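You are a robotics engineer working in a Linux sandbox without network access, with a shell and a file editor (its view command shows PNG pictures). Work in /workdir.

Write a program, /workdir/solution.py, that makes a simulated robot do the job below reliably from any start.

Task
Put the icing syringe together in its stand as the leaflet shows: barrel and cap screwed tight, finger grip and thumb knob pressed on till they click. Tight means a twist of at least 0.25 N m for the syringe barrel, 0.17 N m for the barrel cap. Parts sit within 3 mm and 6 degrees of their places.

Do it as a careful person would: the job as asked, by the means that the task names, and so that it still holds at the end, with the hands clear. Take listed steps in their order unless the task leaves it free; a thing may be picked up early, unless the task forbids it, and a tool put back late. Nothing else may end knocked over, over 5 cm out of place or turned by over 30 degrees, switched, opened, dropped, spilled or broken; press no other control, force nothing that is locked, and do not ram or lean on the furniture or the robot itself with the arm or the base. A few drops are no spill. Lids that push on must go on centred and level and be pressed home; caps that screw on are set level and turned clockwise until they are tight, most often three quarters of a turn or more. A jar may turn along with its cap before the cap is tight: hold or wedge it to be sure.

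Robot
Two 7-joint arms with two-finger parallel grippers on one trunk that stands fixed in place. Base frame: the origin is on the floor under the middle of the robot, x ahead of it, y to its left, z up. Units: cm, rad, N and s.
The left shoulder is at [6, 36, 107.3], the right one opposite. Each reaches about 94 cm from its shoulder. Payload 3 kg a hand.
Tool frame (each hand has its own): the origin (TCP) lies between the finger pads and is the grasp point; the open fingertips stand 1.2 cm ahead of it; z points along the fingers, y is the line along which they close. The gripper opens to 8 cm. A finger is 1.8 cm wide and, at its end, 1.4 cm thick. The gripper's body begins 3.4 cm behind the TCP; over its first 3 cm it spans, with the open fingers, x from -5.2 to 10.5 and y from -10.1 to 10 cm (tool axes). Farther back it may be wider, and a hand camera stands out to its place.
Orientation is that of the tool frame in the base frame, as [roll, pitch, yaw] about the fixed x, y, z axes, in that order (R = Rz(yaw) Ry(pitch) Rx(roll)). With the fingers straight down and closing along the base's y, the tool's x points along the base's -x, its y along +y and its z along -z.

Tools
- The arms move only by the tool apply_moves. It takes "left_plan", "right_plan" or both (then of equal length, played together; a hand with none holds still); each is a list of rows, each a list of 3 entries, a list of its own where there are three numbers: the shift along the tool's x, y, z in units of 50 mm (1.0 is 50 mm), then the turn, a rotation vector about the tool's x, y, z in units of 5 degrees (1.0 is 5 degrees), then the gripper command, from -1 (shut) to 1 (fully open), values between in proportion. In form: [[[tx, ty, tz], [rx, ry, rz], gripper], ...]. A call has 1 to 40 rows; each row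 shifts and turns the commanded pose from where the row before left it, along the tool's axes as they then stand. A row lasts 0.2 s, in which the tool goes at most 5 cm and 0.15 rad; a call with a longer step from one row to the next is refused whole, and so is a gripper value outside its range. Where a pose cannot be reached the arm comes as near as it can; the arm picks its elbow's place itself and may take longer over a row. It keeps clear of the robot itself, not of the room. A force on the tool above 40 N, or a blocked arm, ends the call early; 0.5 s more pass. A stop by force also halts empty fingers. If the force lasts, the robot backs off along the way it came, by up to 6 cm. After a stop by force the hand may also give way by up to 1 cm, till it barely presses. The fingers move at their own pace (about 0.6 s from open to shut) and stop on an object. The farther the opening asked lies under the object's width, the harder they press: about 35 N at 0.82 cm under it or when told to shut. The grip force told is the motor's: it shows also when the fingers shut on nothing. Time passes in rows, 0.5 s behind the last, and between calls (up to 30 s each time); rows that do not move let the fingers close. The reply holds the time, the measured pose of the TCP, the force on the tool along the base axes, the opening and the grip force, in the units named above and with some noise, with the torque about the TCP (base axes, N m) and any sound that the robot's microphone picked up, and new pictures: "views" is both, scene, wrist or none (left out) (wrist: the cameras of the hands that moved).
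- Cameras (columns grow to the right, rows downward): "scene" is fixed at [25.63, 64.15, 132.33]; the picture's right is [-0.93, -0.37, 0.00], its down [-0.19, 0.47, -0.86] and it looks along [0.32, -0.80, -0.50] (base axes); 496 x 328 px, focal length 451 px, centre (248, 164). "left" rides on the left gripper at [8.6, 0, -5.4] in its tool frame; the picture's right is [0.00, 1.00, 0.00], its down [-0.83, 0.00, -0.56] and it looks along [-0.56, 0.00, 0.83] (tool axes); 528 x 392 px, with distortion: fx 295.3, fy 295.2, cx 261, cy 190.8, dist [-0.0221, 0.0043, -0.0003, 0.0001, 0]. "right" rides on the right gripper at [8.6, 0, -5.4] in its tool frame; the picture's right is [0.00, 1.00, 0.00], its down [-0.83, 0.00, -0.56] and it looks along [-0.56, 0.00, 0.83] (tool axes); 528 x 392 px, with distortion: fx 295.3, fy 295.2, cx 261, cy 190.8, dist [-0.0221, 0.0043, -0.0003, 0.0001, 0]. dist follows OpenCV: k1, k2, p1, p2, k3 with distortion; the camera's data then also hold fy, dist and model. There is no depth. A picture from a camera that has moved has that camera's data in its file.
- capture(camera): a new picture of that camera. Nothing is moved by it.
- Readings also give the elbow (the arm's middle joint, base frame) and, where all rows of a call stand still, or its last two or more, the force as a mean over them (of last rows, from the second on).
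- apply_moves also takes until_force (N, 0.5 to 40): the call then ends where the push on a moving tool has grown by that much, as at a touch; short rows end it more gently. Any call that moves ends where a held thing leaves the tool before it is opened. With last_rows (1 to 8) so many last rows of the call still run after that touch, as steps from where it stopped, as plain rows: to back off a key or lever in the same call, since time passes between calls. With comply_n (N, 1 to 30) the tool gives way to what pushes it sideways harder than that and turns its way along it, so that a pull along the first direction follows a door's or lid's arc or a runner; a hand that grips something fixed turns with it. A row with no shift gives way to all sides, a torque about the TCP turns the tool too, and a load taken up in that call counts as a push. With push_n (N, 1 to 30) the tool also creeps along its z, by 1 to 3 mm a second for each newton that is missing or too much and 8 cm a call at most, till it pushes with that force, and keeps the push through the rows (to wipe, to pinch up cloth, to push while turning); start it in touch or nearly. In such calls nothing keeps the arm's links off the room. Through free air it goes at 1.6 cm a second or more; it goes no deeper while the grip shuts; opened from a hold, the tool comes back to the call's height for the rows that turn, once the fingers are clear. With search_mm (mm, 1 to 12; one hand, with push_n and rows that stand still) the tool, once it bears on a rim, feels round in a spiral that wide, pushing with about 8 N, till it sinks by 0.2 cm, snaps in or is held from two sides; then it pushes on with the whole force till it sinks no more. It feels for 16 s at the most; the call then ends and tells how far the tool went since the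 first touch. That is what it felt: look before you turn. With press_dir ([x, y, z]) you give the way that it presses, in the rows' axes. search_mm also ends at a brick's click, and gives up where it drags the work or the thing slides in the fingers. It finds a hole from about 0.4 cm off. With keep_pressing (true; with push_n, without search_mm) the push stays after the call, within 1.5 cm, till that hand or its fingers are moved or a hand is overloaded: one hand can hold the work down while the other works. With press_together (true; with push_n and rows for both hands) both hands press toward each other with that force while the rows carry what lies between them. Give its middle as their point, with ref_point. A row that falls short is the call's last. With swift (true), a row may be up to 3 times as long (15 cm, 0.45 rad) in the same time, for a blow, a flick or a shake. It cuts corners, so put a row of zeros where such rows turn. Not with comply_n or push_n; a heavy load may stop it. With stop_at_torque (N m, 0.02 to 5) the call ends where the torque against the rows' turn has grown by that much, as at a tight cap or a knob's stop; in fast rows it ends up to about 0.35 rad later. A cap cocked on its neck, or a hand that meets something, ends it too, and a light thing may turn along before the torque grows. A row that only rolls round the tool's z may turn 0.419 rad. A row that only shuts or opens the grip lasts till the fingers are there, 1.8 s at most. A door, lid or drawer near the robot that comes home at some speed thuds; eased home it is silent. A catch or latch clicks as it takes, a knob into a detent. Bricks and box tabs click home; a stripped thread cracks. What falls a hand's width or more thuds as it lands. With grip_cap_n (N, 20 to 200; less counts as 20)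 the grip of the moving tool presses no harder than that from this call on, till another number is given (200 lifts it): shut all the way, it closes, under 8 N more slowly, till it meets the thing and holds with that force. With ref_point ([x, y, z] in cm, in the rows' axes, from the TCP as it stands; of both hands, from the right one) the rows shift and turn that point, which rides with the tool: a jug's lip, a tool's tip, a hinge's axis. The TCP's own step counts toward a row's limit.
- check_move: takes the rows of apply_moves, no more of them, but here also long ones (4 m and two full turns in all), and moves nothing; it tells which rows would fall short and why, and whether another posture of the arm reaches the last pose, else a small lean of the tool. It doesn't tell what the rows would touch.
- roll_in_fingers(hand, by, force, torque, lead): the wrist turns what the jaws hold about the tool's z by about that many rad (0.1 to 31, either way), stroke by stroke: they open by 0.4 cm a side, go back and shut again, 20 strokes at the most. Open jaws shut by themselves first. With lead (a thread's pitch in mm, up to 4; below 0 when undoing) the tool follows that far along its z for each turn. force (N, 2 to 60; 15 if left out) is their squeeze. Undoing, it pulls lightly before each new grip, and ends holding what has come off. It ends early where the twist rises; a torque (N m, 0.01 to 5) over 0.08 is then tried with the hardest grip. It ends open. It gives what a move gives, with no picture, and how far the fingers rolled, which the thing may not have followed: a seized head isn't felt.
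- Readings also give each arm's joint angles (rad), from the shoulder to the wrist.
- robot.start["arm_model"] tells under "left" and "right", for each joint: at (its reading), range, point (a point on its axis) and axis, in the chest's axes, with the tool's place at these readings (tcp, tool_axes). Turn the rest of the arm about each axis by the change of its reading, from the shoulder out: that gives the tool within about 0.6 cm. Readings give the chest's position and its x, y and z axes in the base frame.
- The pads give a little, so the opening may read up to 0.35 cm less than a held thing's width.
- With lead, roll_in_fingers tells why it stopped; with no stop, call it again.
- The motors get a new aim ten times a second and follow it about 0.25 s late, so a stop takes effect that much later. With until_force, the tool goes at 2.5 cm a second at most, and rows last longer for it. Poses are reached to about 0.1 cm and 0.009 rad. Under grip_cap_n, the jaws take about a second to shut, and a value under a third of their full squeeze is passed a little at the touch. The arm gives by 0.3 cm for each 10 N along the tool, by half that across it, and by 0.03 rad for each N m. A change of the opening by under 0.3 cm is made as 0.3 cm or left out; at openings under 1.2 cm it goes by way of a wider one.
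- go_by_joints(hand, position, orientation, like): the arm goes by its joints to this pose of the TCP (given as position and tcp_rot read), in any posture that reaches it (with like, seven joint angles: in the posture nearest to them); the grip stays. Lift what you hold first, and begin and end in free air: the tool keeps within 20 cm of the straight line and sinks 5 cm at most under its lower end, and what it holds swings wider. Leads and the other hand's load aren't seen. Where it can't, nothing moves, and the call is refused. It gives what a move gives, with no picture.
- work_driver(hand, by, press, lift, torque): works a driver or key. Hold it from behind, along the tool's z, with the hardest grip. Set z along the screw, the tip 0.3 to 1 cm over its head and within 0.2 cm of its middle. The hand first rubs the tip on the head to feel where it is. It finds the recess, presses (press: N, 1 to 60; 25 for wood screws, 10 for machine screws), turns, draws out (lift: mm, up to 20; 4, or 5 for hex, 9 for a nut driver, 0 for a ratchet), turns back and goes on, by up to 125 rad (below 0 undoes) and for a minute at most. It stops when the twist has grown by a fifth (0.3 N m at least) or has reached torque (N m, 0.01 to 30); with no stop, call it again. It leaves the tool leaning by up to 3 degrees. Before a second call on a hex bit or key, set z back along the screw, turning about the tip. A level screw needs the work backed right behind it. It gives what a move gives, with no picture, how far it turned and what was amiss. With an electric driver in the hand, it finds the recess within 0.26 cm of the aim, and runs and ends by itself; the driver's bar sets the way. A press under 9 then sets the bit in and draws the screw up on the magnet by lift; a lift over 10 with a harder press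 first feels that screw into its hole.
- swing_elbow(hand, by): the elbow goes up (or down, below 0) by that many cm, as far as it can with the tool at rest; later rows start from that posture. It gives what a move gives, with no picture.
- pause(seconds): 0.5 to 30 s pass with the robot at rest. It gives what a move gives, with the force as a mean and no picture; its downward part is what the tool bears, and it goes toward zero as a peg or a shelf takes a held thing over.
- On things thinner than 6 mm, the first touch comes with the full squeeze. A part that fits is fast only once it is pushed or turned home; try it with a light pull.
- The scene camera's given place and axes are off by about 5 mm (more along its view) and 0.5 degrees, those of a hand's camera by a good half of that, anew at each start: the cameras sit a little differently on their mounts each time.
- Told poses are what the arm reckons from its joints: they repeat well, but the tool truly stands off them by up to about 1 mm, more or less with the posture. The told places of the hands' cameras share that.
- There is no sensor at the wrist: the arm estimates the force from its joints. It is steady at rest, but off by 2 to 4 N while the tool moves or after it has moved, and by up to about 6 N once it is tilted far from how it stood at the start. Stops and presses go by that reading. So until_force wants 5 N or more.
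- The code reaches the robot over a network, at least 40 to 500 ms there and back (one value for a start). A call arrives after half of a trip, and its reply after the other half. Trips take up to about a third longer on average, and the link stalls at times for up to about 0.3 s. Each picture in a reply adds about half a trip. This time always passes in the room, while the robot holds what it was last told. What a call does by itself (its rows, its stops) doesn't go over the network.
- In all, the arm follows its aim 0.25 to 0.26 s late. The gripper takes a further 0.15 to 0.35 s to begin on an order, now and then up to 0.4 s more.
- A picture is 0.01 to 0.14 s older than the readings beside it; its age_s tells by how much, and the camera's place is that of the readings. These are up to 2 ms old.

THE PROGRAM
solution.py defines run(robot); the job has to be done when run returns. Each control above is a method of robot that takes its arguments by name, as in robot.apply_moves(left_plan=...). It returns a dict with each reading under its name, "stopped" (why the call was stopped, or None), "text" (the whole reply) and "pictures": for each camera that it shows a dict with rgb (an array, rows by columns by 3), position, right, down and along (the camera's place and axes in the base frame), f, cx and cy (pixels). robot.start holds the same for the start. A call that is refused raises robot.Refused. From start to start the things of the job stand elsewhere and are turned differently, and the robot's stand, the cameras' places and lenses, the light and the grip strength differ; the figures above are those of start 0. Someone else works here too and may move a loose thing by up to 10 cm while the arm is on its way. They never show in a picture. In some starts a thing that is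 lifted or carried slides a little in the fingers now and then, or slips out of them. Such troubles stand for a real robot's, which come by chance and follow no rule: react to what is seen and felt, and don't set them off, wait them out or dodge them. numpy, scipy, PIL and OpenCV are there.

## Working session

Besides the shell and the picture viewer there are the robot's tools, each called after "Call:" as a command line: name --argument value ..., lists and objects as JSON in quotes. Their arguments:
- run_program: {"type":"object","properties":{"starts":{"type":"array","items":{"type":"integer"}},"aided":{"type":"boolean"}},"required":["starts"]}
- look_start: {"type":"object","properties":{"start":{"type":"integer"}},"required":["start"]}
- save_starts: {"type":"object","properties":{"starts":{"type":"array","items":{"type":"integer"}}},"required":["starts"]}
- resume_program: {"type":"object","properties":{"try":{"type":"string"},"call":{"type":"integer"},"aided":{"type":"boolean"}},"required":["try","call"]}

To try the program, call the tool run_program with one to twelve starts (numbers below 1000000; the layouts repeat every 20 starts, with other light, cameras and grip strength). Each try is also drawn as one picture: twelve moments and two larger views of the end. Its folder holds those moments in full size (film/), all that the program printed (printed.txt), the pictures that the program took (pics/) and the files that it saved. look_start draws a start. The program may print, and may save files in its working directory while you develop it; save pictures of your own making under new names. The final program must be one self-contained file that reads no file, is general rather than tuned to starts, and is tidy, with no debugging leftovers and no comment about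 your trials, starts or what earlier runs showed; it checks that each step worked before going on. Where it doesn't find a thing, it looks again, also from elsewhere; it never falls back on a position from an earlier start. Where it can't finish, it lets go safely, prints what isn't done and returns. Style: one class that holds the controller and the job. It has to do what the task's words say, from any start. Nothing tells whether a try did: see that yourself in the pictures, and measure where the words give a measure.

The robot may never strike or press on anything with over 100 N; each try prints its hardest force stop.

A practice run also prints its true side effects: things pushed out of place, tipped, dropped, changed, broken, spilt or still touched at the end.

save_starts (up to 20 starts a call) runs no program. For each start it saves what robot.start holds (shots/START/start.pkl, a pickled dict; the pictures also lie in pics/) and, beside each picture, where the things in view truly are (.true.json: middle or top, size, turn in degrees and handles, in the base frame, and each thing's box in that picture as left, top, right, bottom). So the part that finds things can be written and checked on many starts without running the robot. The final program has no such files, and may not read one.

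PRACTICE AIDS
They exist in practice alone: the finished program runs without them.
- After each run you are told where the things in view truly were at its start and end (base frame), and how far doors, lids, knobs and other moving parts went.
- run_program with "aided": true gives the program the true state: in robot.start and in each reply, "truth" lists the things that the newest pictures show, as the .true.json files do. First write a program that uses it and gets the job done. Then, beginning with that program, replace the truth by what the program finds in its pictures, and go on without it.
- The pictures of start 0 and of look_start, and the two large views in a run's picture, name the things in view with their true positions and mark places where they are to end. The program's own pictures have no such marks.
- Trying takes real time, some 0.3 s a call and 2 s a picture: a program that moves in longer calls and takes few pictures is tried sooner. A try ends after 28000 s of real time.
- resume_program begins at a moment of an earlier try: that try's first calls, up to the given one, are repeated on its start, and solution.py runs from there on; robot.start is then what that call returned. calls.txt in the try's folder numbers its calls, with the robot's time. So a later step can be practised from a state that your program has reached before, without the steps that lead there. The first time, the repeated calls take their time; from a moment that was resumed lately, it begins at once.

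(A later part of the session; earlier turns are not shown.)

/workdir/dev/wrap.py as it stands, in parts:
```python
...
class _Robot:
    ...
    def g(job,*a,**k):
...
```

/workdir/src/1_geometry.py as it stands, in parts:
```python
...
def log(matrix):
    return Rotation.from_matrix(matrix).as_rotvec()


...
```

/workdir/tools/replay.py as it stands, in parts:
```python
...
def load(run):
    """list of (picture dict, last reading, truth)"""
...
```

```bash
cd /workdir && cat > tools/tr.py <<'EOF'
# python tools/tr.py run hand name i j : truth of a thing per call (only changes)
import pickle,numpy as np,sys
f=open('/workdir/runs/%s/replies.pkl'%sys.argv[1],'rb'); R=[]
while True:
    try: R.append(pickle.load(f))
    except EOFError: break
h=sys.argv[2]; last=None
for i in range(int(sys.argv[4]),min(len(R),int(sys.argv[5])+1)):
    r=R[i]
    if isinstance(r,dict) and 'time' in r:
        o=[(t['centre'],t['tilt'],t['yaw']) for n in sys.argv[3].split(',') for t in r.get('truth') or [] if n in t['name']]
        if o!=last: print(i,r['time'],r.get(h+'_position'),'yaw',round(np.degrees(r[h+'_tcp_rot'][2])) if h+'_tcp_rot' in r else '',r.get(h+'_opening'),*o)
        last=o
EOF
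python tools/tr.py 023_start0 right "cap,syringe barrel" 281 600 | cut -c1-140 | head -90
```

```text
282 403.3 [62.86, -2.6, 100.07] yaw -52 1.88 ([63.0, -2.7, 98.3], 0, 175.0) ([62.9, -2.5, 85.9], 0, 97.0)
283 407.6 [62.86, -2.57, 93.7] yaw -52 1.88 ([62.9, -2.7, 91.9], 1, 175.0) ([62.9, -2.6, 85.9], 1, 98.0)
284 409.3 [62.89, -2.55, 93.69] yaw -52 1.88 ([63.0, -2.6, 91.9], 1, 175.0) ([62.9, -2.6, 85.9], 1, 98.0)
285 412.5 [62.86, -2.54, 93.51] yaw 126 1.88 ([62.9, -2.5, 91.7], 0, -7.0) ([62.9, -2.5, 85.9], 0, 97.0)
289 419.2 [62.81, -2.62, 93.26] yaw 25 3.17 ([62.9, -2.5, 91.8], 0, 92.0) ([62.9, -2.5, 85.9], 0, 101.0)
291 421.4 [62.89, -2.51, 93.51] yaw 25 1.89 ([62.9, -2.6, 91.8], 0, 92.0) ([62.9, -2.5, 85.9], 0, 101.0)
292 423.1 [62.87, -2.48, 93.51] yaw 25 1.89 ([62.9, -2.5, 91.8], 0, 92.0) ([62.9, -2.5, 85.9], 0, 101.0)
293 427.1 [62.82, -2.47, 93.28] yaw 132 1.88 ([62.9, -2.6, 91.6], 0, -160.0) ([62.9, -2.5, 85.9], 0, 97.0)
295 429.8 [62.79, -2.45, 93.29] yaw 132 3.18 ([62.9, -2.5, 91.6], 0, -160.0) ([62.9, -2.5, 85.9], 0, 97.0)
297 433.9 [62.87, -2.48, 93.18] yaw 26 3.19 ([62.9, -2.5, 91.7], 0, 6.0) ([62.9, -2.5, 85.9], 0, 101.0)
298 435.1 [62.79, -2.49, 93.22] yaw 26 3.18 ([62.9, -2.5, 91.7], 0, 5.0) ([62.9, -2.5, 85.9], 0, 101.0)
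301 441.9 [62.85, -2.43, 92.98] yaw 133 1.88 ([62.9, -2.5, 91.5], 0, 114.0) ([62.9, -2.5, 85.9], 0, 98.0)
303 444.7 [62.84, -2.43, 92.99] yaw 133 3.18 ([62.8, -2.5, 91.5], 0, 114.0) ([62.8, -2.5, 85.9], 0, 98.0)
305 448.8 [62.8, -2.48, 93.16] yaw 8 3.19 ([62.9, -2.5, 91.7], 0, -22.0) ([62.9, -2.5, 85.9], 0, 100.0)
306 449.8 [62.83, -2.47, 93.17] yaw 7 3.19 ([63.0, -2.5, 91.7], 0, -22.0) ([62.9, -2.5, 85.9], 0, 100.0)
307 451.0 [62.85, -2.43, 93.21] yaw 8 1.91 ([62.9, -2.5, 91.7], 0, -23.0) ([62.9, -2.5, 85.9], 0, 99.0)
309 456.4 [62.86, -2.44, 93.01] yaw 131 1.91 ([62.9, -2.5, 91.5], 0, 101.0) ([62.9, -2.5, 85.9], 0, 99.0)
313 461.9 [62.87, -2.47, 93.06] yaw -124 3.21 ([63.0, -2.5, 91.6], 0, -160.0) ([62.9, -2.5, 85.9], 0, 100.0)
314 462.9 [62.87, -2.42, 93.06] yaw -124 3.24 ([62.9, -2.5, 91.6], 0, -161.0) ([62.9, -2.5, 85.9], 0, 100.0)
315 464.1 [62.88, -2.49, 93.06] yaw -124 1.91 ([62.9, -2.5, 91.6], 0, -161.0) ([62.9, -2.5, 85.9], 0, 99.0)
317 468.2 [62.86, -2.44, 93.03] yaw -164 1.91 ([62.9, -2.5, 91.5], 0, 160.0) ([62.9, -2.5, 85.9], 0, 98.0)
334 490.9 [62.86, -2.83, 90.67] yaw -90 4.86 ([63.0, -2.5, 91.6], 0, 160.0) ([62.9, -2.5, 85.9], 0, 98.0)
335 492.5 [62.84, -2.84, 90.66] yaw -90 4.86 ([62.9, -2.5, 91.5], 0, 160.0) ([62.9, -2.5, 85.9], 0, 98.0)
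336 494.1 [62.76, -2.84, 90.66] yaw -105 4.86 ([62.9, -2.5, 91.5], 0, 145.0) ([62.9, -2.5, 85.9], 0, 98.0)
338 496.7 [62.76, -2.88, 90.65] yaw -105 6.17 ([62.9, -2.6, 91.5], 0, 145.0) ([62.9, -2.6, 85.9], 0, 98.0)
342 502.5 [62.91, -2.79, 90.65] yaw -90 4.92 ([63.0, -2.5, 91.6], 0, 145.0) ([62.9, -2.5, 85.9], 0, 98.0)
343 504.1 [62.89, -2.77, 90.64] yaw -90 4.92 ([63.0, -2.5, 91.5], 0, 145.0) ([62.9, -2.5, 85.9], 0, 98.0)
344 506.0 [62.83, -2.72, 90.63] yaw -105 4.92 ([63.0, -2.5, 91.5], 1, 130.0) ([63.0, -2.5, 85.9], 1, 98.0)
345 507.1 [62.8, -2.73, 90.63] yaw -105 4.92 ([63.0, -2.5, 91.5], 0, 131.0) ([62.9, -2.5, 85.9], 0, 98.0)
346 508.7 [62.8, -2.75, 90.63] yaw -105 6.22 ([62.9, -2.5, 91.5], 0, 131.0) ([62.9, -2.5, 85.9], 0, 98.0)
350 513.9 [62.9, -2.84, 90.73] yaw -89 4.86 ([63.0, -2.5, 91.5], 0, 131.0) ([62.9, -2.5, 85.9], 0, 98.0)
351 515.5 [62.88, -2.84, 90.72] yaw -89 4.86 ([62.9, -2.5, 91.5], 0, 131.0) ([62.9, -2.5, 85.9], 0, 98.0)
352 517.1 [62.8, -2.79, 90.71] yaw -104 4.86 ([63.0, -2.5, 91.5], 0, 116.0) ([62.9, -2.5, 85.9], 0, 98.0)
354 519.8 [62.79, -2.78, 90.71] yaw -104 6.17 ([62.9, -2.5, 91.5], 0, 116.0) ([62.9, -2.5, 85.9], 0, 98.0)
358 525.7 [62.91, -2.79, 90.65] yaw -90 4.94 ([63.0, -2.5, 91.5], 1, 116.0) ([63.0, -2.5, 85.9], 1, 98.0)
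359 527.3 [62.89, -2.79, 90.63] yaw -90 4.94 ([63.0, -2.5, 91.5], 0, 116.0) ([62.9, -2.5, 85.9], 0, 98.0)
360 528.9 [62.82, -2.79, 90.63] yaw -104 4.94 ([63.0, -2.5, 91.5], 0, 101.0) ([62.9, -2.5, 85.9], 0, 98.0)
362 531.7 [62.81, -2.78, 90.63] yaw -104 6.22 ([62.9, -2.5, 91.5], 0, 101.0) ([62.9, -2.5, 85.9], 0, 98.0)
367 538.8 [62.96, -2.79, 90.63] yaw -90 4.84 ([63.0, -2.5, 91.5], 1, 102.0) ([63.0, -2.5, 85.9], 1, 99.0)
368 540.4 [62.94, -2.8, 90.62] yaw -90 4.84 ([63.0, -2.5, 91.5], 0, 102.0) ([63.0, -2.5, 85.9], 0, 99.0)
369 542.1 [62.86, -2.81, 90.61] yaw -105 4.84 ([63.0, -2.5, 91.5], 1, 87.0) ([63.0, -2.5, 85.9], 1, 99.0)
371 544.7 [62.86, -2.81, 90.61] yaw -105 6.24 ([62.9, -2.5, 91.5], 0, 87.0) ([62.9, -2.5, 85.9], 0, 99.0)
375 549.9 [62.9, -2.79, 90.64] yaw -90 4.94 ([63.0, -2.5, 91.5], 0, 87.0) ([63.0, -2.5, 85.9], 0, 99.0)
376 551.5 [62.87, -2.8, 90.63] yaw -90 4.94 ([63.0, -2.5, 91.5], 0, 87.0) ([62.9, -2.5, 85.9], 0, 99.0)
377 553.1 [62.87, -2.8, 90.61] yaw -105 4.94 ([63.0, -2.6, 91.5], 1, 72.0) ([63.0, -2.5, 85.9], 1, 99.0)
379 555.8 [62.89, -2.81, 90.62] yaw -105 6.24 ([62.9, -2.5, 91.5], 0, 72.0) ([62.9, -2.5, 85.9], 0, 99.0)
383 561.7 [62.88, -2.76, 90.66] yaw -90 4.84 ([63.0, -2.5, 91.5], 0, 72.0) ([62.9, -2.5, 85.9], 0, 99.0)
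385 565.0 [62.8, -2.76, 90.63] yaw -104 4.84 ([62.9, -2.5, 91.5], 0, 58.0) ([62.9, -2.5, 85.9], 0, 99.0)
387 567.7 [62.8, -2.77, 90.64] yaw -104 6.25 ([62.9, -2.6, 91.5], 0, 58.0) ([62.9, -2.6, 85.9], 0, 99.0)
391 573.5 [62.92, -2.83, 90.57] yaw -90 4.94 ([63.0, -2.5, 91.5], 0, 58.0) ([62.9, -2.5, 85.9], 0, 99.0)
393 576.8 [62.81, -2.79, 90.56] yaw -105 4.94 ([63.0, -2.5, 91.5], 0, 43.0) ([62.9, -2.5, 85.9], 0, 99.0)
395 579.4 [62.81, -2.78, 90.57] yaw -105 6.22 ([62.9, -2.5, 91.4], 0, 42.0) ([62.9, -2.5, 85.9], 0, 99.0)
399 585.4 [62.9, -2.79, 90.69] yaw -90 4.84 ([63.0, -2.6, 91.5], 0, 43.0) ([63.0, -2.6, 85.9], 0, 99.0)
400 587.0 [62.88, -2.77, 90.68] yaw -89 4.84 ([63.0, -2.5, 91.5], 0, 43.0) ([62.9, -2.5, 85.9], 0, 99.0)
401 588.6 [62.83, -2.77, 90.66] yaw -105 4.84 ([63.0, -2.5, 91.4], 0, 28.0) ([63.0, -2.5, 85.9], 0, 99.0)
403 591.4 [62.82, -2.76, 90.67] yaw -104 6.24 ([62.9, -2.5, 91.4], 0, 28.0) ([62.9, -2.5, 85.9], 0, 99.0)
407 597.5 [62.96, -2.8, 90.64] yaw -91 4.94 ([63.0, -2.5, 91.5], 1, 28.0) ([63.0, -2.5, 85.9], 1, 99.0)
408 599.1 [62.94, -2.81, 90.62] yaw -90 4.94 ([63.0, -2.5, 91.4], 0, 28.0) ([63.0, -2.5, 85.9], 0, 99.0)
409 600.9 [62.84, -2.8, 90.61] yaw -105 4.94 ([63.0, -2.5, 91.4], 0, 13.0) ([63.0, -2.5, 85.9], 0, 99.0)
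411 603.6 [62.83, -2.8, 90.61] yaw -105 6.24 ([62.9, -2.5, 91.4], 0, 13.0) ([62.9, -2.5, 85.9], 0, 99.0)
416 611.0 [62.88, -2.81, 90.71] yaw -89 4.84 ([62.9, -2.5, 91.4], 0, 14.0) ([62.9, -2.5, 85.9], 0, 99.0)
417 612.7 [62.77, -2.79, 90.69] yaw -104 4.84 ([62.9, -2.5, 91.4], 0, -1.0) ([62.9, -2.5, 85.9], 0, 99.0)
419 615.4 [62.76, -2.8, 90.69] yaw -104 6.24 ([62.9, -2.6, 91.4], 0, -1.0) ([62.9, -2.6, 85.9], 0, 99.0)
423 621.1 [62.9, -2.85, 90.62] yaw -90 4.94 ([63.0, -2.5, 91.4], 0, -1.0) ([63.0, -2.5, 85.9], 0, 99.0)
424 622.7 [62.89, -2.85, 90.61] yaw -90 4.94 ([63.0, -2.5, 91.4], 0, -1.0) ([62.9, -2.5, 85.9], 0, 99.0)
425 624.3 [62.79, -2.81, 90.62] yaw -104 4.94 ([63.0, -2.5, 91.4], 0, -16.0) ([62.9, -2.5, 85.9], 0, 99.0)
427 626.8 [62.79, -2.82, 90.62] yaw -104 6.24 ([62.9, -2.5, 91.4], 0, -16.0) ([62.9, -2.5, 85.9], 0, 99.0)
431 632.6 [62.91, -2.78, 90.65] yaw -90 4.83 ([63.0, -2.5, 91.4], 0, -16.0) ([63.0, -2.5, 85.9], 0, 99.0)
432 634.2 [62.9, -2.78, 90.64] yaw -90 4.83 ([63.0, -2.5, 91.4], 0, -16.0) ([62.9, -2.5, 85.9], 0, 99.0)
433 635.8 [62.81, -2.78, 90.63] yaw -105 4.83 ([63.0, -2.5, 91.4], 0, -31.0) ([62.9, -2.5, 85.9], 0, 99.0)
435 638.6 [62.82, -2.79, 90.63] yaw -105 6.22 ([62.9, -2.6, 91.4], 0, -31.0) ([62.9, -2.6, 85.9], 0, 99.0)
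439 644.2 [62.95, -2.82, 90.74] yaw -90 4.94 ([63.0, -2.5, 91.4], 1, -31.0) ([63.0, -2.5, 85.9], 1, 99.0)
440 646.0 [62.94, -2.81, 90.73] yaw -90 4.94 ([63.0, -2.5, 91.4], 0, -31.0) ([63.0, -2.5, 85.9], 0, 99.0)
441 647.6 [62.85, -2.75, 90.69] yaw -105 4.94 ([63.0, -2.5, 91.4], 0, -46.0) ([63.0, -2.5, 85.9], 0, 99.0)
442 648.7 [62.86, -2.75, 90.69] yaw -105 4.94 ([63.0, -2.5, 91.4], 1, -46.0) ([63.0, -2.5, 85.9], 0, 99.0)
443 650.4 [62.86, -2.76, 90.69] yaw -105 6.24 ([62.9, -2.5, 91.4], 0, -46.0) ([62.9, -2.5, 85.9], 0, 99.0)
448 657.0 [62.92, -2.72, 90.66] yaw -89 4.83 ([63.0, -2.5, 91.4], 1, -46.0) ([63.0, -2.5, 85.9], 1, 99.0)
449 658.6 [62.9, -2.73, 90.64] yaw -89 4.83 ([63.0, -2.5, 91.4], 0, -46.0) ([63.0, -2.5, 85.9], 0, 99.0)
450 660.3 [62.84, -2.72, 90.65] yaw -104 4.83 ([63.0, -2.5, 91.4], 0, -61.0) ([63.0, -2.5, 85.9], 0, 99.0)
451 661.4 [62.85, -2.71, 90.65] yaw -104 4.83 ([63.0, -2.5, 91.4], 0, -60.0) ([63.0, -2.5, 85.9], 0, 99.0)
452 663.0 [62.84, -2.72, 90.65] yaw -104 6.22 ([62.9, -2.5, 91.4], 0, -61.0) ([62.9, -2.5, 85.9], 0, 99.0)
457 669.7 [62.87, -2.82, 90.65] yaw -90 4.94 ([63.0, -2.5, 91.4], 0, -60.0) ([62.9, -2.5, 85.9], 0, 99.0)
458 671.3 [62.86, -2.82, 90.64] yaw -90 4.94 ([62.9, -2.5, 91.4], 0, -60.0) ([62.9, -2.5, 85.9], 0, 99.0)
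459 673.0 [62.84, -2.8, 90.64] yaw -105 4.94 ([63.0, -2.5, 91.4], 0, -75.0) ([63.0, -2.5, 85.9], 0, 99.0)
461 675.5 [62.83, -2.79, 90.64] yaw -105 6.24 ([62.9, -2.5, 91.3], 0, -75.0) ([62.9, -2.5, 85.9], 0, 99.0)
465 681.5 [62.89, -2.8, 90.7] yaw -90 4.83 ([63.0, -2.5, 91.4], 0, -75.0) ([63.0, -2.5, 85.9], 0, 99.0)
467 684.7 [62.84, -2.79, 90.69] yaw -105 4.83 ([63.0, -2.6, 91.3], 0, -90.0) ([63.0, -2.5, 85.9], 0, 99.0)
468 685.8 [62.84, -2.79, 90.69] yaw -105 4.83 ([63.0, -2.5, 91.3], 0, -90.0) ([63.0, -2.5, 85.9], 0, 99.0)
469 687.5 [62.84, -2.81, 90.69] yaw -105 6.22 ([62.9, -2.5, 91.3], 0, -90.0) ([62.9, -2.5, 85.9], 0, 99.0)
475 696.6 [62.77, -2.79, 90.62] yaw -104 4.94 ([62.9, -2.5, 91.3], 0, -105.0) ([62.9, -2.5, 85.9], 0, 99.0)
```

```bash
cd /workdir && grep -n -e 'grip_cap_n.: 24' -e twist runs/023_start109/log.txt | tail -28 | awk '/grip_cap/{printf "%s ",$2} /twist/{printf "%s; ",$3}'; echo; python tools/tr.py 023_start109 right "cap,syringe barrel,stand" 562 730 | cut -c1-150 | awk 'NR<22 || NR%2==0' | sed -e 's/, / /g' | head -70
```

```text
0.13; 0.21; #616 0.02; #624 0.05; #633 0.0; #642 0.03; #650 0.07; #659 0.03; #667 0.13; #675 0.21; #683 0.06; #691 0.19; #700 0.25; #708 0.16; #716 0.26; 
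562 1020.0 [56.95 -1.05 93.95] yaw -45 1.87 ([56.9 -1.1 91.9] 1 18.0) ([56.8 -1.1 85.9] 1 36.0) ([56.7 -1.1 77.2] 0 -93.0)
564 1025.5 [56.92 -1.15 93.75] yaw 122 1.87 ([56.9 -1.1 91.7] 0 -174.0) ([56.8 -1.1 85.9] 1 36.0) ([56.7 -1.1 77.2] 0 -93.0)
565 1027.0 [56.94 -1.13 93.76] yaw 122 1.87 ([56.9 -1.1 91.7] 1 -174.0) ([56.8 -1.1 85.9] 1 36.0) ([56.7 -1.1 77.2] 0 -93.0)
566 1028.9 [56.92 -1.14 93.75] yaw 123 3.17 ([56.8 -1.1 91.7] 0 -174.0) ([56.8 -1.1 85.9] 0 36.0) ([56.7 -1.1 77.2] 0 -93.0)
570 1036.5 [56.98 -1.15 93.62] yaw 25 1.87 ([56.8 -1.2 91.7] 1 -174.0) ([56.8 -1.2 85.9] 1 36.0) ([56.7 -1.1 77.2] 0 -93.0)
571 1038.4 [57.01 -1.12 93.6] yaw 25 1.87 ([56.8 -1.2 91.7] 0 -174.0) ([56.8 -1.2 85.9] 0 36.0) ([56.7 -1.1 77.2] 0 -93.0)
572 1043.0 [56.95 -1.16 93.39] yaw 127 1.87 ([57.0 -1.3 91.5] 1 -70.0) ([56.9 -1.2 85.9] 1 36.0) ([56.7 -1.1 77.2] 0 -93.0)
574 1046.1 [56.94 -1.17 93.39] yaw 127 3.17 ([56.8 -1.1 91.5] 0 -70.0) ([56.8 -1.1 85.9] 0 36.0) ([56.7 -1.1 77.2] 0 -93.0)
578 1053.9 [56.99 -1.16 93.4] yaw 26 1.9 ([56.8 -1.2 91.5] 0 -70.0) ([56.8 -1.2 85.9] 0 36.0) ([56.7 -1.1 77.2] 0 -93.0)
580 1060.3 [56.94 -1.13 93.22] yaw 129 1.87 ([56.9 -1.2 91.3] 1 32.0) ([56.9 -1.2 85.9] 1 35.0) ([56.7 -1.1 77.2] 0 -93.0)
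581 1061.7 [56.95 -1.15 93.22] yaw 129 1.87 ([56.9 -1.3 91.3] 1 32.0) ([56.9 -1.2 85.9] 1 35.0) ([56.7 -1.1 77.2] 0 -93.0)
582 1063.7 [56.94 -1.15 93.22] yaw 129 3.17 ([56.7 -1.1 91.3] 0 32.0) ([56.7 -1.1 85.9] 0 35.0) ([56.7 -1.1 77.2] 0 -93.0)
587 1073.2 [56.9 -1.17 93.14] yaw -11 1.87 ([56.7 -1.2 91.3] 0 32.0) ([56.7 -1.1 85.9] 0 35.0) ([56.7 -1.1 77.2] 0 -93.0)
588 1075.1 [56.92 -1.14 93.14] yaw -11 1.87 ([56.8 -1.1 91.3] 0 32.0) ([56.8 -1.1 85.9] 0 35.0) ([56.7 -1.1 77.2] 0 -93.0)
589 1079.0 [56.93 -1.17 92.95] yaw 128 1.9 ([56.9 -1.2 91.1] 1 -166.0) ([56.8 -1.2 85.9] 1 34.0) ([56.7 -1.1 77.2] 0 -93.0)
590 1080.4 [56.91 -1.16 92.95] yaw 128 1.9 ([56.8 -1.2 91.1] 1 -166.0) ([56.8 -1.2 85.9] 1 34.0) ([56.7 -1.1 77.2] 0 -93.0)
591 1082.3 [56.91 -1.18 92.95] yaw 128 3.19 ([56.7 -1.1 91.1] 0 -166.0) ([56.7 -1.1 85.9] 0 34.0) ([56.7 -1.1 77.2] 0 -93.0)
596 1089.9 [56.93 -1.12 92.97] yaw -123 1.87 ([56.8 -1.2 91.1] 1 -166.0) ([56.8 -1.2 85.9] 1 34.0) ([56.7 -1.1 77.2] 0 -93.0)
598 1094.5 [56.93 -1.08 92.84] yaw -162 1.9 ([56.7 -1.1 91.1] 0 -166.0) ([56.7 -1.1 85.9] 0 34.0) ([56.7 -1.1 77.2] 0 -93.0)
599 1096.0 [56.93 -1.08 92.84] yaw -162 1.9 ([56.7 -1.2 91.1] 0 -167.0) ([56.7 -1.1 85.9] 0 34.0) ([56.7 -1.1 77.2] 0 -93.0)
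600 1097.3 [56.96 -1.05 92.83] yaw -162 3.19 ([56.7 -1.1 91.1] 0 -166.0) ([56.7 -1.1 85.9] 0 34.0) ([56.7 -1.1 77.2] 0 -93.0)
618 1129.1 [56.78 -0.7 90.42] yaw -91 4.82 ([56.7 -1.2 91.1] 0 -166.0) ([56.7 -1.1 85.9] 0 34.0) ([56.7 -1.1 77.2] 0 -93.0)
624 1139.2 [56.71 -0.84 90.65] yaw -75 4.94 ([56.8 -1.1 91.1] 0 -166.0) ([56.7 -1.1 85.9] 0 34.0) ([56.7 -1.1 77.2] 0 -93.0)
626 1143.5 [56.74 -0.67 90.44] yaw -91 4.82 ([56.7 -1.1 91.1] 0 -167.0) ([56.7 -1.1 85.9] 0 34.0) ([56.7 -1.1 77.2] 0 -93.0)
635 1159.6 [56.77 -0.74 90.38] yaw -90 4.8 ([56.7 -1.1 91.1] 0 -167.0) ([56.7 -1.1 85.9] 0 33.0) ([56.7 -1.1 77.2] 0 -93.0)
643 1173.2 [56.7 -0.85 90.62] yaw -76 4.94 ([56.8 -1.1 91.1] 0 -167.0) ([56.7 -1.1 85.9] 0 34.0) ([56.7 -1.1 77.2] 0 -93.0)
646 1178.8 [56.78 -0.77 90.39] yaw -90 6.22 ([56.7 -1.1 91.1] 0 -167.0) ([56.7 -1.1 85.9] 0 33.0) ([56.7 -1.1 77.2] 0 -93.0)
652 1190.1 [56.81 -0.66 90.37] yaw -90 4.82 ([56.8 -1.2 91.1] 0 -168.0) ([56.7 -1.1 85.9] 0 32.0) ([56.7 -1.1 77.2] 0 -94.0)
661 1205.1 [56.77 -0.61 90.38] yaw -90 4.85 ([56.7 -1.2 91.1] 1 -169.0) ([56.7 -1.1 85.9] 1 31.0) ([56.7 -1.0 77.2] 0 -94.0)
663 1208.4 [56.78 -0.61 90.39] yaw -90 6.24 ([56.7 -1.0 91.1] 0 -168.0) ([56.7 -1.0 85.9] 0 32.0) ([56.7 -1.0 77.2] 0 -94.0)
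668 1217.2 [56.72 -0.79 90.59] yaw -75 4.92 ([56.8 -1.0 91.1] 0 -168.0) ([56.8 -1.0 85.9] 0 32.0) ([56.7 -1.0 77.2] 0 -94.0)
671 1222.7 [56.85 -0.77 90.48] yaw -90 6.19 ([56.7 -1.0 91.1] 0 -169.0) ([56.7 -1.0 85.9] 0 31.0) ([56.7 -1.0 77.2] 0 -95.0)
677 1233.9 [56.86 -0.79 90.47] yaw -89 4.9 ([56.8 -0.9 91.1] 1 -170.0) ([56.8 -0.9 85.9] 1 30.0) ([56.7 -1.0 77.2] 0 -95.0)
683 1244.1 [56.74 -0.79 90.61] yaw -74 4.92 ([56.8 -1.0 91.1] 0 -169.0) ([56.8 -1.0 85.9] 0 31.0) ([56.7 -1.0 77.2] 0 -95.0)
686 1250.1 [56.83 -0.64 90.43] yaw -90 4.87 ([56.8 -1.0 91.1] 0 -170.0) ([56.8 -1.0 85.9] 0 30.0) ([56.7 -1.0 77.2] 0 -96.0)
693 1262.6 [56.81 -0.76 90.46] yaw -89 4.92 ([56.8 -0.9 91.1] 0 -171.0) ([56.8 -0.9 85.9] 0 29.0) ([56.7 -1.0 77.2] 0 -96.0)
701 1275.6 [56.75 -0.74 90.62] yaw -75 4.92 ([56.8 -0.9 91.1] 0 -171.0) ([56.8 -0.9 85.9] 0 29.0) ([56.7 -1.0 77.2] 0 -96.0)
704 1281.6 [56.82 -0.74 90.52] yaw -89 6.22 ([56.7 -1.0 91.1] 0 -171.0) ([56.7 -1.0 85.9] 0 29.0) ([56.7 -1.0 77.2] 0 -96.0)
716 1301.7 [56.72 -0.81 90.61] yaw -76 4.92 ([56.7 -1.0 91.1] 0 -172.0) ([56.7 -1.0 85.9] 0 28.0) ([56.8 -1.0 77.2] 0 -97.0)
718 1305.5 [56.76 -0.77 90.43] yaw -90 4.92 ([56.8 -1.0 91.1] 0 -172.0) ([56.8 -1.0 85.9] 0 28.0) ([56.8 -1.0 77.2] 0 -97.0)
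```

```bash
cd /workdir && cat > tools/tw.py <<'EOF'
# relative yaws after each twist (aided runs)
import pickle,numpy as np,sys,re
for run in sys.argv[1:]:
    f=open('/workdir/runs/%s/replies.pkl'%run,'rb'); R=[]
    while True:
        try: R.append(pickle.load(f))
        except EOFError: break
    print('==',run); n=0; cur=None; g=''
    for l in open('/workdir/runs/%s/log.txt'%run):
        m=re.match(r' *#(\d+) t',l)
        if m: n=int(m.group(1))
        if 'grip_cap' in l: g=l.split(' op ')[1].split()[1]
        if '> screw_' in l: cur=l.split()[1]; print('\n'+cur,end=': ')
        if l.strip().startswith('twist'):
            T={t['name']:t for t in R[n+2].get('truth') or []}
            a,b=('syringe barrel','nozzle ring') if cur=='screw_barrel' else ('barrel cap','syringe barrel')
            try: print('%s[F%s] %d/%d'%(l.split()[1],g[:2],(T[a]['yaw']-T[b]['yaw'])%360,T['syringe stand']['yaw']),end='  ')
            except KeyError: print(l.split()[1],'?',end='  ')
    print()
EOF
python tools/tw.py 023_start102 023_start107 023_start109 023_start6 023_start0 022_start5 022_start10
```

```text
== 023_start102

screw_barrel: 0.04[F35] 176/-91  0.13[F34] 277/-91  0.04[F34] 19/-91  0.04[F34] 189/-91  0.04[F35] 165/-91  0.7[F35] 154/-98  0.49[F35] 153/-98  
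screw_cap: 0.01[F35] 55/-98  0.01[F35] 172/-98  0.03[F35] 287/-98  0.06[F34] 55/-98  0.21[F35] 44/-98  0.38[F20] 43/-99  0.39[F23] 43/-103  
== 023_start107

screw_barrel: 0.02[F26] 317/-91  0.0[F26] 67/-91  0.02[F26] 180/-91  0.09[F26] 350/-91  0.1[F26] 324/-91  0.14[F26] 309/-91  0.59[F26] 305/-95  0.34[F27] 305/-95  
screw_cap: 0.0[F43] 248/-95  0.02[F43] 5/-95  0.04[F43] 122/-95  0.2[F44] 290/-95  0.24[F44] 290/-95  0.52[F22] 290/-104  0.43[F21] 289/-104  
== 023_start109

screw_barrel: 0.02[F32] 197/-86  0.05[F32] 309/-86  0.07[F32] 58/-86  0.1[F31] 234/-86  -0.01[F32] 208/-86  0.2[F31] 194/-86  0.57[F31] 191/-87  0.24[F32] 191/-87  0.63[F32] 189/-93  
screw_cap: 0.02[F40] 150/-93  0.05[F40] 254/-93  0.02[F39] 357/-93  0.13[F39] 160/-93  0.21[F39] 160/-93  0.02[F23] 160/-93  0.05[F20] 160/-93  0.0[F23] 159/-93  0.03[F21] 160/-93  0.07[F23] 160/-94  0.03[F23] 160/-94  0.13[F23] 160/-95  0.21[F21] 160/-95  0.06[F21] 160/-96  0.19[F21] 160/-96  0.25[F21] 160/-96  0.16[F23] 160/-97  0.26[F23] 160/-97  
== 023_start6

screw_barrel: 0.07[F26] 335/-87  0.07[F27] 85/-87  0.01[F27] 195/-87  -0.02[F27] 1/-87  0.07[F26] 337/-87  0.52[F26] 323/-88  0.43[F30] 322/-88  
screw_cap: -0.03[F45] 3/-88  0.0[F45] 107/-88  0.03[F45] 212/-88  0.14[F44] 358/-88  0.23[F45] 357/-88  0.34[F22] 357/-92  0.51[F22] 358/-94  
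== 023_start0

screw_barrel: 0.13[F35] 90/-88  -0.02[F35] 201/-88  0.16[F34] 311/-88  -0.01[F34] 122/-88  0.09[F35] 98/-88  0.48[F34] 81/-88  0.63[F34] 79/-100  
screw_cap: 0.01[F35] 256/-100  -0.01[F35] 103/-100  0.01[F35] 16/-100  0.02[F34] 2/-100  0.03[F34] 62/-100  -0.01[F23] 47/-100  0.03[F21] 33/-100  -0.11[F20] 18/-100  0.02[F21] 3/-100  0.0[F21] 348/-100  0.1[F22] 333/-100  -0.03[F21] 319/-100  0.02[F20] 303/-100  0.12[F20] 289/-100  0.08[F21] 274/-100  -0.06[F20] 260/-100  -0.05[F20] 245/-100  -0.03[F21] 230/-100  0.15[F21] 215/-100  0.0[F21] 200/-100  0.05[F21] 186/-100  0.07[F21] 171/-100  0.02[F20] 156/-100  0.04[F21] 141/-100  -0.03[F21] 127/-100  0.0[F20] 112/-100  0.0[F21] 97/-100  0.0[F23] 82/-100  
screw_cap: 0.11[F35] 257/-100  0.11[F34] 257/-100  0.07[F34] 257/-100  0.24[F34] 257/-100  0.11[F34] 257/-100  0.5[F21] 257/-101  0.36[F20] 257/-103  
== 022_start5

screw_barrel: [0.03,[F35] 359/-90  [0.04,[F34] 103/-90  [0.03,[F34] 207/-90  [0.06,[F34] 28/-90  [0.06,[F34] 3/-90  [0.19,[F35] 354/-90  [0.52,[F34] 346/-97  [0.39,[F35] 346/-97  
screw_cap: [0.05,[F34] 24/-97  [0.02,[F35] 130/-97  [0.02,[F34] 237/-97  [0.23,[F34] 77/-97  [0.28,[F34] 77/-97  [0.28,[F17] 77/-97  [0.22,[F17] 77/-98  [0.19,[F17] 77/-98  [0.31,[F17] 77/-98  [0.26,[F21] 77/-98  
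== 022_start10

screw_barrel: [-0.01,[F29] 8/-88  [0.06,[F29] 118/-88  [0.02,[F29] 227/-88  [0.02,[F29] 58/-88  [0.03,[F29] 33/-88  [0.2,[F29] 24/-88  [0.51,[F29] 20/-91  [0.33,[F29] 20/-91  
screw_barrel: [0.27,[F29] 17/-91  [0.44,[F28] 17/-91  [0.16,[F29] 16/-91  [0.38,[F28] 16/-92  [0.36,[F29] 15/-92  
screw_cap: [0.03,[F37] 55/-92  [-0.01,[F36] 165/-92  [0.04,[F37] 274/-92  [0.21,[F37] 57/-92  [0.24,[F36] 57/-92  [0.38,[F18] 57/-95  [0.52,[F18] 56/-96  
```

```bash
cd /workdir; wc -l src/*.py dev/*.py; cat tools/build.sh; cat src/1_geometry.py
```

```text
   169 src/1_geometry.py
   207 src/2_vision.py
   153 src/3_finding.py
   150 src/4_arm.py
   776 src/5_job.py
    66 dev/base0.py
    23 dev/geo0.py
    39 dev/kin0.py
    67 dev/vis0.py
    73 dev/wrap.py
    26 dev/x1.py
    17 dev/x2.py
    31 dev/x3.py
    15 dev/x4.py
    33 dev/x5.py
    22 dev/x6.py
  1867 total
# sh tools/build.sh [dev]
cd /workdir; cat src/[1-9]_*.py > solution.py; if [ "$1" = dev ]; then cat dev/wrap.py $2 >> solution.py; fi; python -c "import ast;ast.parse(open('solution.py').read())"; wc -l solution.py
"""Puts the icing syringe together in its stand.

The hand cameras find the parts by colour and measure them by fitting shape models to their edges. Grasps and paths
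are chosen against a height map of the table. Each step is checked by height, force, sound and picture, and is done
again where it failed. Units: cm, N, N m; angles in degrees unless they come from the robot.
"""
from itertools import product
from types import SimpleNamespace as Record

import cv2
import numpy as np
from scipy.spatial.transform import Rotation

cv2.setNumThreads(1)

TABLE = 74.0
X, Y, Z = np.eye(3)


# ---------------------------------------------------------------- frames

def unit(v):
    return v / np.maximum(np.linalg.norm(v, axis=-1, keepdims=True), 1e-9)


def turn(axis, degrees):
    """Rotation matrix (or matrices) about a unit axis."""
    return Rotation.from_rotvec(np.multiply.outer(np.radians(degrees), axis)).as_matrix()


def exp(vector):
    return Rotation.from_rotvec(vector).as_matrix()


def log(matrix):
    return Rotation.from_matrix(matrix).as_rotvec()


def frame(position=(0, 0, 0), axes=np.eye(3)):
    """Pose matrix (or matrices) from a position and axes."""
    position, axes = np.asarray(position, float), np.asarray(axes)
    pose = np.tile(np.eye(4), np.broadcast_shapes(position.shape[:-1], axes.shape[:-2]) + (1, 1))
    pose[..., :3, :3], pose[..., :3, 3] = axes, position
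    return pose


def apply(pose, points):
    return points @ pose[:3, :3].T + pose[:3, 3]


def square(columns):
    """The rotation matrix nearest to three rounded axes."""
    u, _, v = np.linalg.svd(np.array(columns, float).T)
    return u @ v


def angle(a, b):
    return np.degrees(np.arccos(np.clip(np.dot(unit(a), unit(b)), -1, 1)))


def heading(v):
    return np.degrees(np.arctan2(v[1], v[0]))


def wrap(degrees, period=360):
    return (degrees + period / 2) % period - period / 2


def aligned(pose, like, period):
    """The pose of a thing that looks the same after each period (0: after any turn), turned as near as can be to another."""
    spin = heading(like[:3, 0] @ pose[:3, :3])
    return pose @ frame(axes=turn(Z, period * round(spin / period) if period else spin))


def ramp(value, low, high):
    return np.clip((value - low) / (high - low), 0, 1)


# ---------------------------------------------------------------- shapes
# A solid is a grid of vertices, closed both ways: a row for each corner of its profile, a column for each step round.

def lathe(profile, place=np.eye(4), steps=36):
    """Solid of revolution from (radius, height) corners; a third entry makes that corner a hexagon."""
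    a = np.arange(steps) * 2 * np.pi / steps
    hexagon, circle = 1 / np.cos((a + np.pi / 6) % (np.pi / 3) - np.pi / 6), 2 / (1 + np.cos(np.pi / steps))
    radii = [max(r, 1e-3) * (hexagon if flats else circle) for r, _, *flats in profile]
    return apply(place, np.array([np.c_[r * np.cos(a), r * np.sin(a), np.full(steps, corner[1])]
                                  for r, corner in zip(radii, profile)]))


def prism(corners, x0, x1, pieces=1):
    """Solid with a cross-section of (y, z) corners, drawn out along x."""
    corners = np.array(corners, float)
    loop = np.concatenate([np.linspace(a, b, pieces, endpoint=False) for a, b in zip(corners, np.roll(corners, -1, 0))])
    hub = loop.mean(0) + 1e-3 * (loop - loop.mean(0))
    rows = [(x0, hub)] + [(x, loop) for x in np.linspace(x0, x1, pieces + 1)] + [(x1, hub)]
    return np.array([np.c_[np.full(len(loop), x), section] for x, section in rows])


def block(x0, x1, y0, y1, z0, z1):
    return prism([(y0, z0), (y1, z0), (y1, z1), (y0, z1)], x0, x1)


def faces(solids):
    return np.concatenate([np.stack([v, np.roll(v, -1, 1), np.roll(v, (-1, -1), (0, 1)), np.roll(v, -1, 0)], 2)
                           .reshape(-1, 4, 3) for v in solids])


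def skin(solids, gap):
    """Points on the surface, about gap apart."""
    points = []
    for a, b, c, d in faces(solids):
        s, t = (np.linspace(0, 1, int(max(np.linalg.norm(p), np.linalg.norm(q)) / gap) + 2)[:, None]
                for p, q in ((b - a, c - d), (d - a, c - b)))
        points.append(((a + s * (b - a))[:, None] * (1 - t) + (d + s * (c - d))[:, None] * t).reshape(-1, 3))
    points = np.concatenate(points)
    return points[np.unique(np.round(points / gap * 1.3).astype(int), axis=0, return_index=True)[1]]


def shape(solids, gap=0.45):
    """What the picture fit needs of a thing: faces, and points along its edges with the two normals there."""
    starts, ends, normals = [], [], []
    for v in solids:
        right, up = np.roll(v, -1, 1), np.roll(v, -1, 0)
        normal = unit(np.cross(np.roll(right, -1, 0) - v, up - right))
        for end, beside in ((right, np.roll(normal, 1, 0)), (up, np.roll(normal, 1, 1))):
            edge = (np.linalg.norm(end - v, axis=-1) > 0.06) & ((normal * beside).sum(-1) < 0.9999)
            starts.append(v[edge]), ends.append(end[edge]), normals.append(np.stack([normal, beside], 2)[edge])
    starts, ends, normals = map(np.concatenate, (starts, ends, normals))
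    count = np.ceil(np.linalg.norm(ends - starts, axis=1) / gap).astype(int)
    edge = np.repeat(np.arange(len(count)), count)
    along = ((ends - starts) / count[:, None])[edge]
    at = starts[edge] + along * (np.concatenate([np.arange(n) for n in count]) + 0.5)[:, None]
    surface = skin(solids, 0.225)
    middle = (surface.min(0) + surface.max(0)) / 2
    return Record(solids=solids, faces=faces(solids), at=at, along=along, normals=normals[edge],
                  sharp=normals[edge].prod(1).sum(1) < 0.87, skin=surface, middle=middle,
                  radius=np.linalg.norm(surface - middle, axis=1).max())


def hand_solids(opening):
    """The hand in the tool frame: two fingers, body, box, camera, its stalk, and the wrist."""
    finger = np.array([(0, 1.2), (0, -0.6), (1.0, -2.2), (1.0, -3.4), (2.7, -3.4), (2.7, -2.2), (1.45, 0.0), (1.45, 1.2)])
    finger = finger + (opening / 2, 0)
    return [prism(finger, -0.95, 0.95), prism(finger[::-1] * (-1, 1), -0.95, 0.95),
            block(-2.2, 2.2, -10.2, 10.2, -15, -3.4), block(-5.3, -2.2, -1.7, 1.7, -8, -4.2),
            block(7.3, 10.8, -1.5, 1.5, -8.2, -4.4), block(2.2, 9, -1.5, 1.5, -11, -7),
            lathe([(0, -28), (6, -28), (6, -15), (4.6, -11), (0, -11)], steps=12)]


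HEX = True
SOLIDS = {
    'stand': [lathe([(0, 0), (5.8, 0), (5.8, 0.85), (5.55, 1.15), (0, 1.15)]),
              lathe([(1.4, 5), (3.7, 5), (3.7, 6.5), (2.75, 6.5, HEX), (2.55, 6.3, HEX), (2.55, 5.6, HEX), (1.4, 5.6)])],
    'ring': [lathe([(1.05, 0), (2.5, 0, HEX), (2.5, 2.1, HEX), (2.2, 2.1), (2.05, 1.95), (2.05, 0.33), (1.05, 0.33)])],
    'nozzle': [lathe([(0, 0), (0.5, 0), (0.96, 3), (1.95, 3), (1.95, 3.2), (1.04, 3.2), (1.04, 5.65), (0.8, 5.65),
                      (0.8, 2.5), (0, 2.5)])],
    'seal': [lathe([(1.23, 0.02), (1.95, 0.02), (1.95, 0.58), (1.23, 0.58)])],
    'barrel': [lathe([(1.72, 0), (1.97, 0), (1.97, 1), (1.89, 1.3), (1.89, 8.7), (1.97, 9), (1.97, 10), (1.72, 10)])],
    'plunger': [lathe([(0, 0), (1.6, 0), (1.6, 1.7), (0.5, 1.7), (0.5, 12.45), (0.35, 12.45), (0.35, 13.45), (0, 13.45)])],
    'cap': [lathe([(2.05, 0), (2.5, 0), (2.5, 1.58), (1, 1.58), (1, 2.75), (0.57, 2.75), (0.57, 1.2), (2.05, 1.2)])],
    'grip': [lathe([(1.04, 0), (1.5, 0), (1.5, 1.15), (1.04, 1.15)])] +
            [lathe([(1.03, -0.4), (1.31, -0.4), (1.31, 0.4), (1.03, 0.4)], frame((x, 0, 1.32), turn(X, 90)), 24)
             for x in (-2.62, 2.62)],
    'knob': [lathe([(0.37, 0), (1.4, 0), (1.4, 1.45), (0.7, 1.72), (0, 1.8), (0, 1), (0.37, 1)])],
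    'rod': [lathe([(0, -3), (0.5, -3), (0.5, -1), (0.35, -1), (0.35, 0), (0, 0)])],
    'holder': [block(-6.5, 6.5, -3, 3, 0, 3.6), lathe([(1.2, 3.6), (1.25, 3.6), (1.25, 3.61), (1.2, 3.61)], frame((3.6, 0, 0)))],
    'leaflet': [prism([(-7.25, 0), (7.25, 0), (7.25, 28.7)], -21, 21, 10)],
}
```

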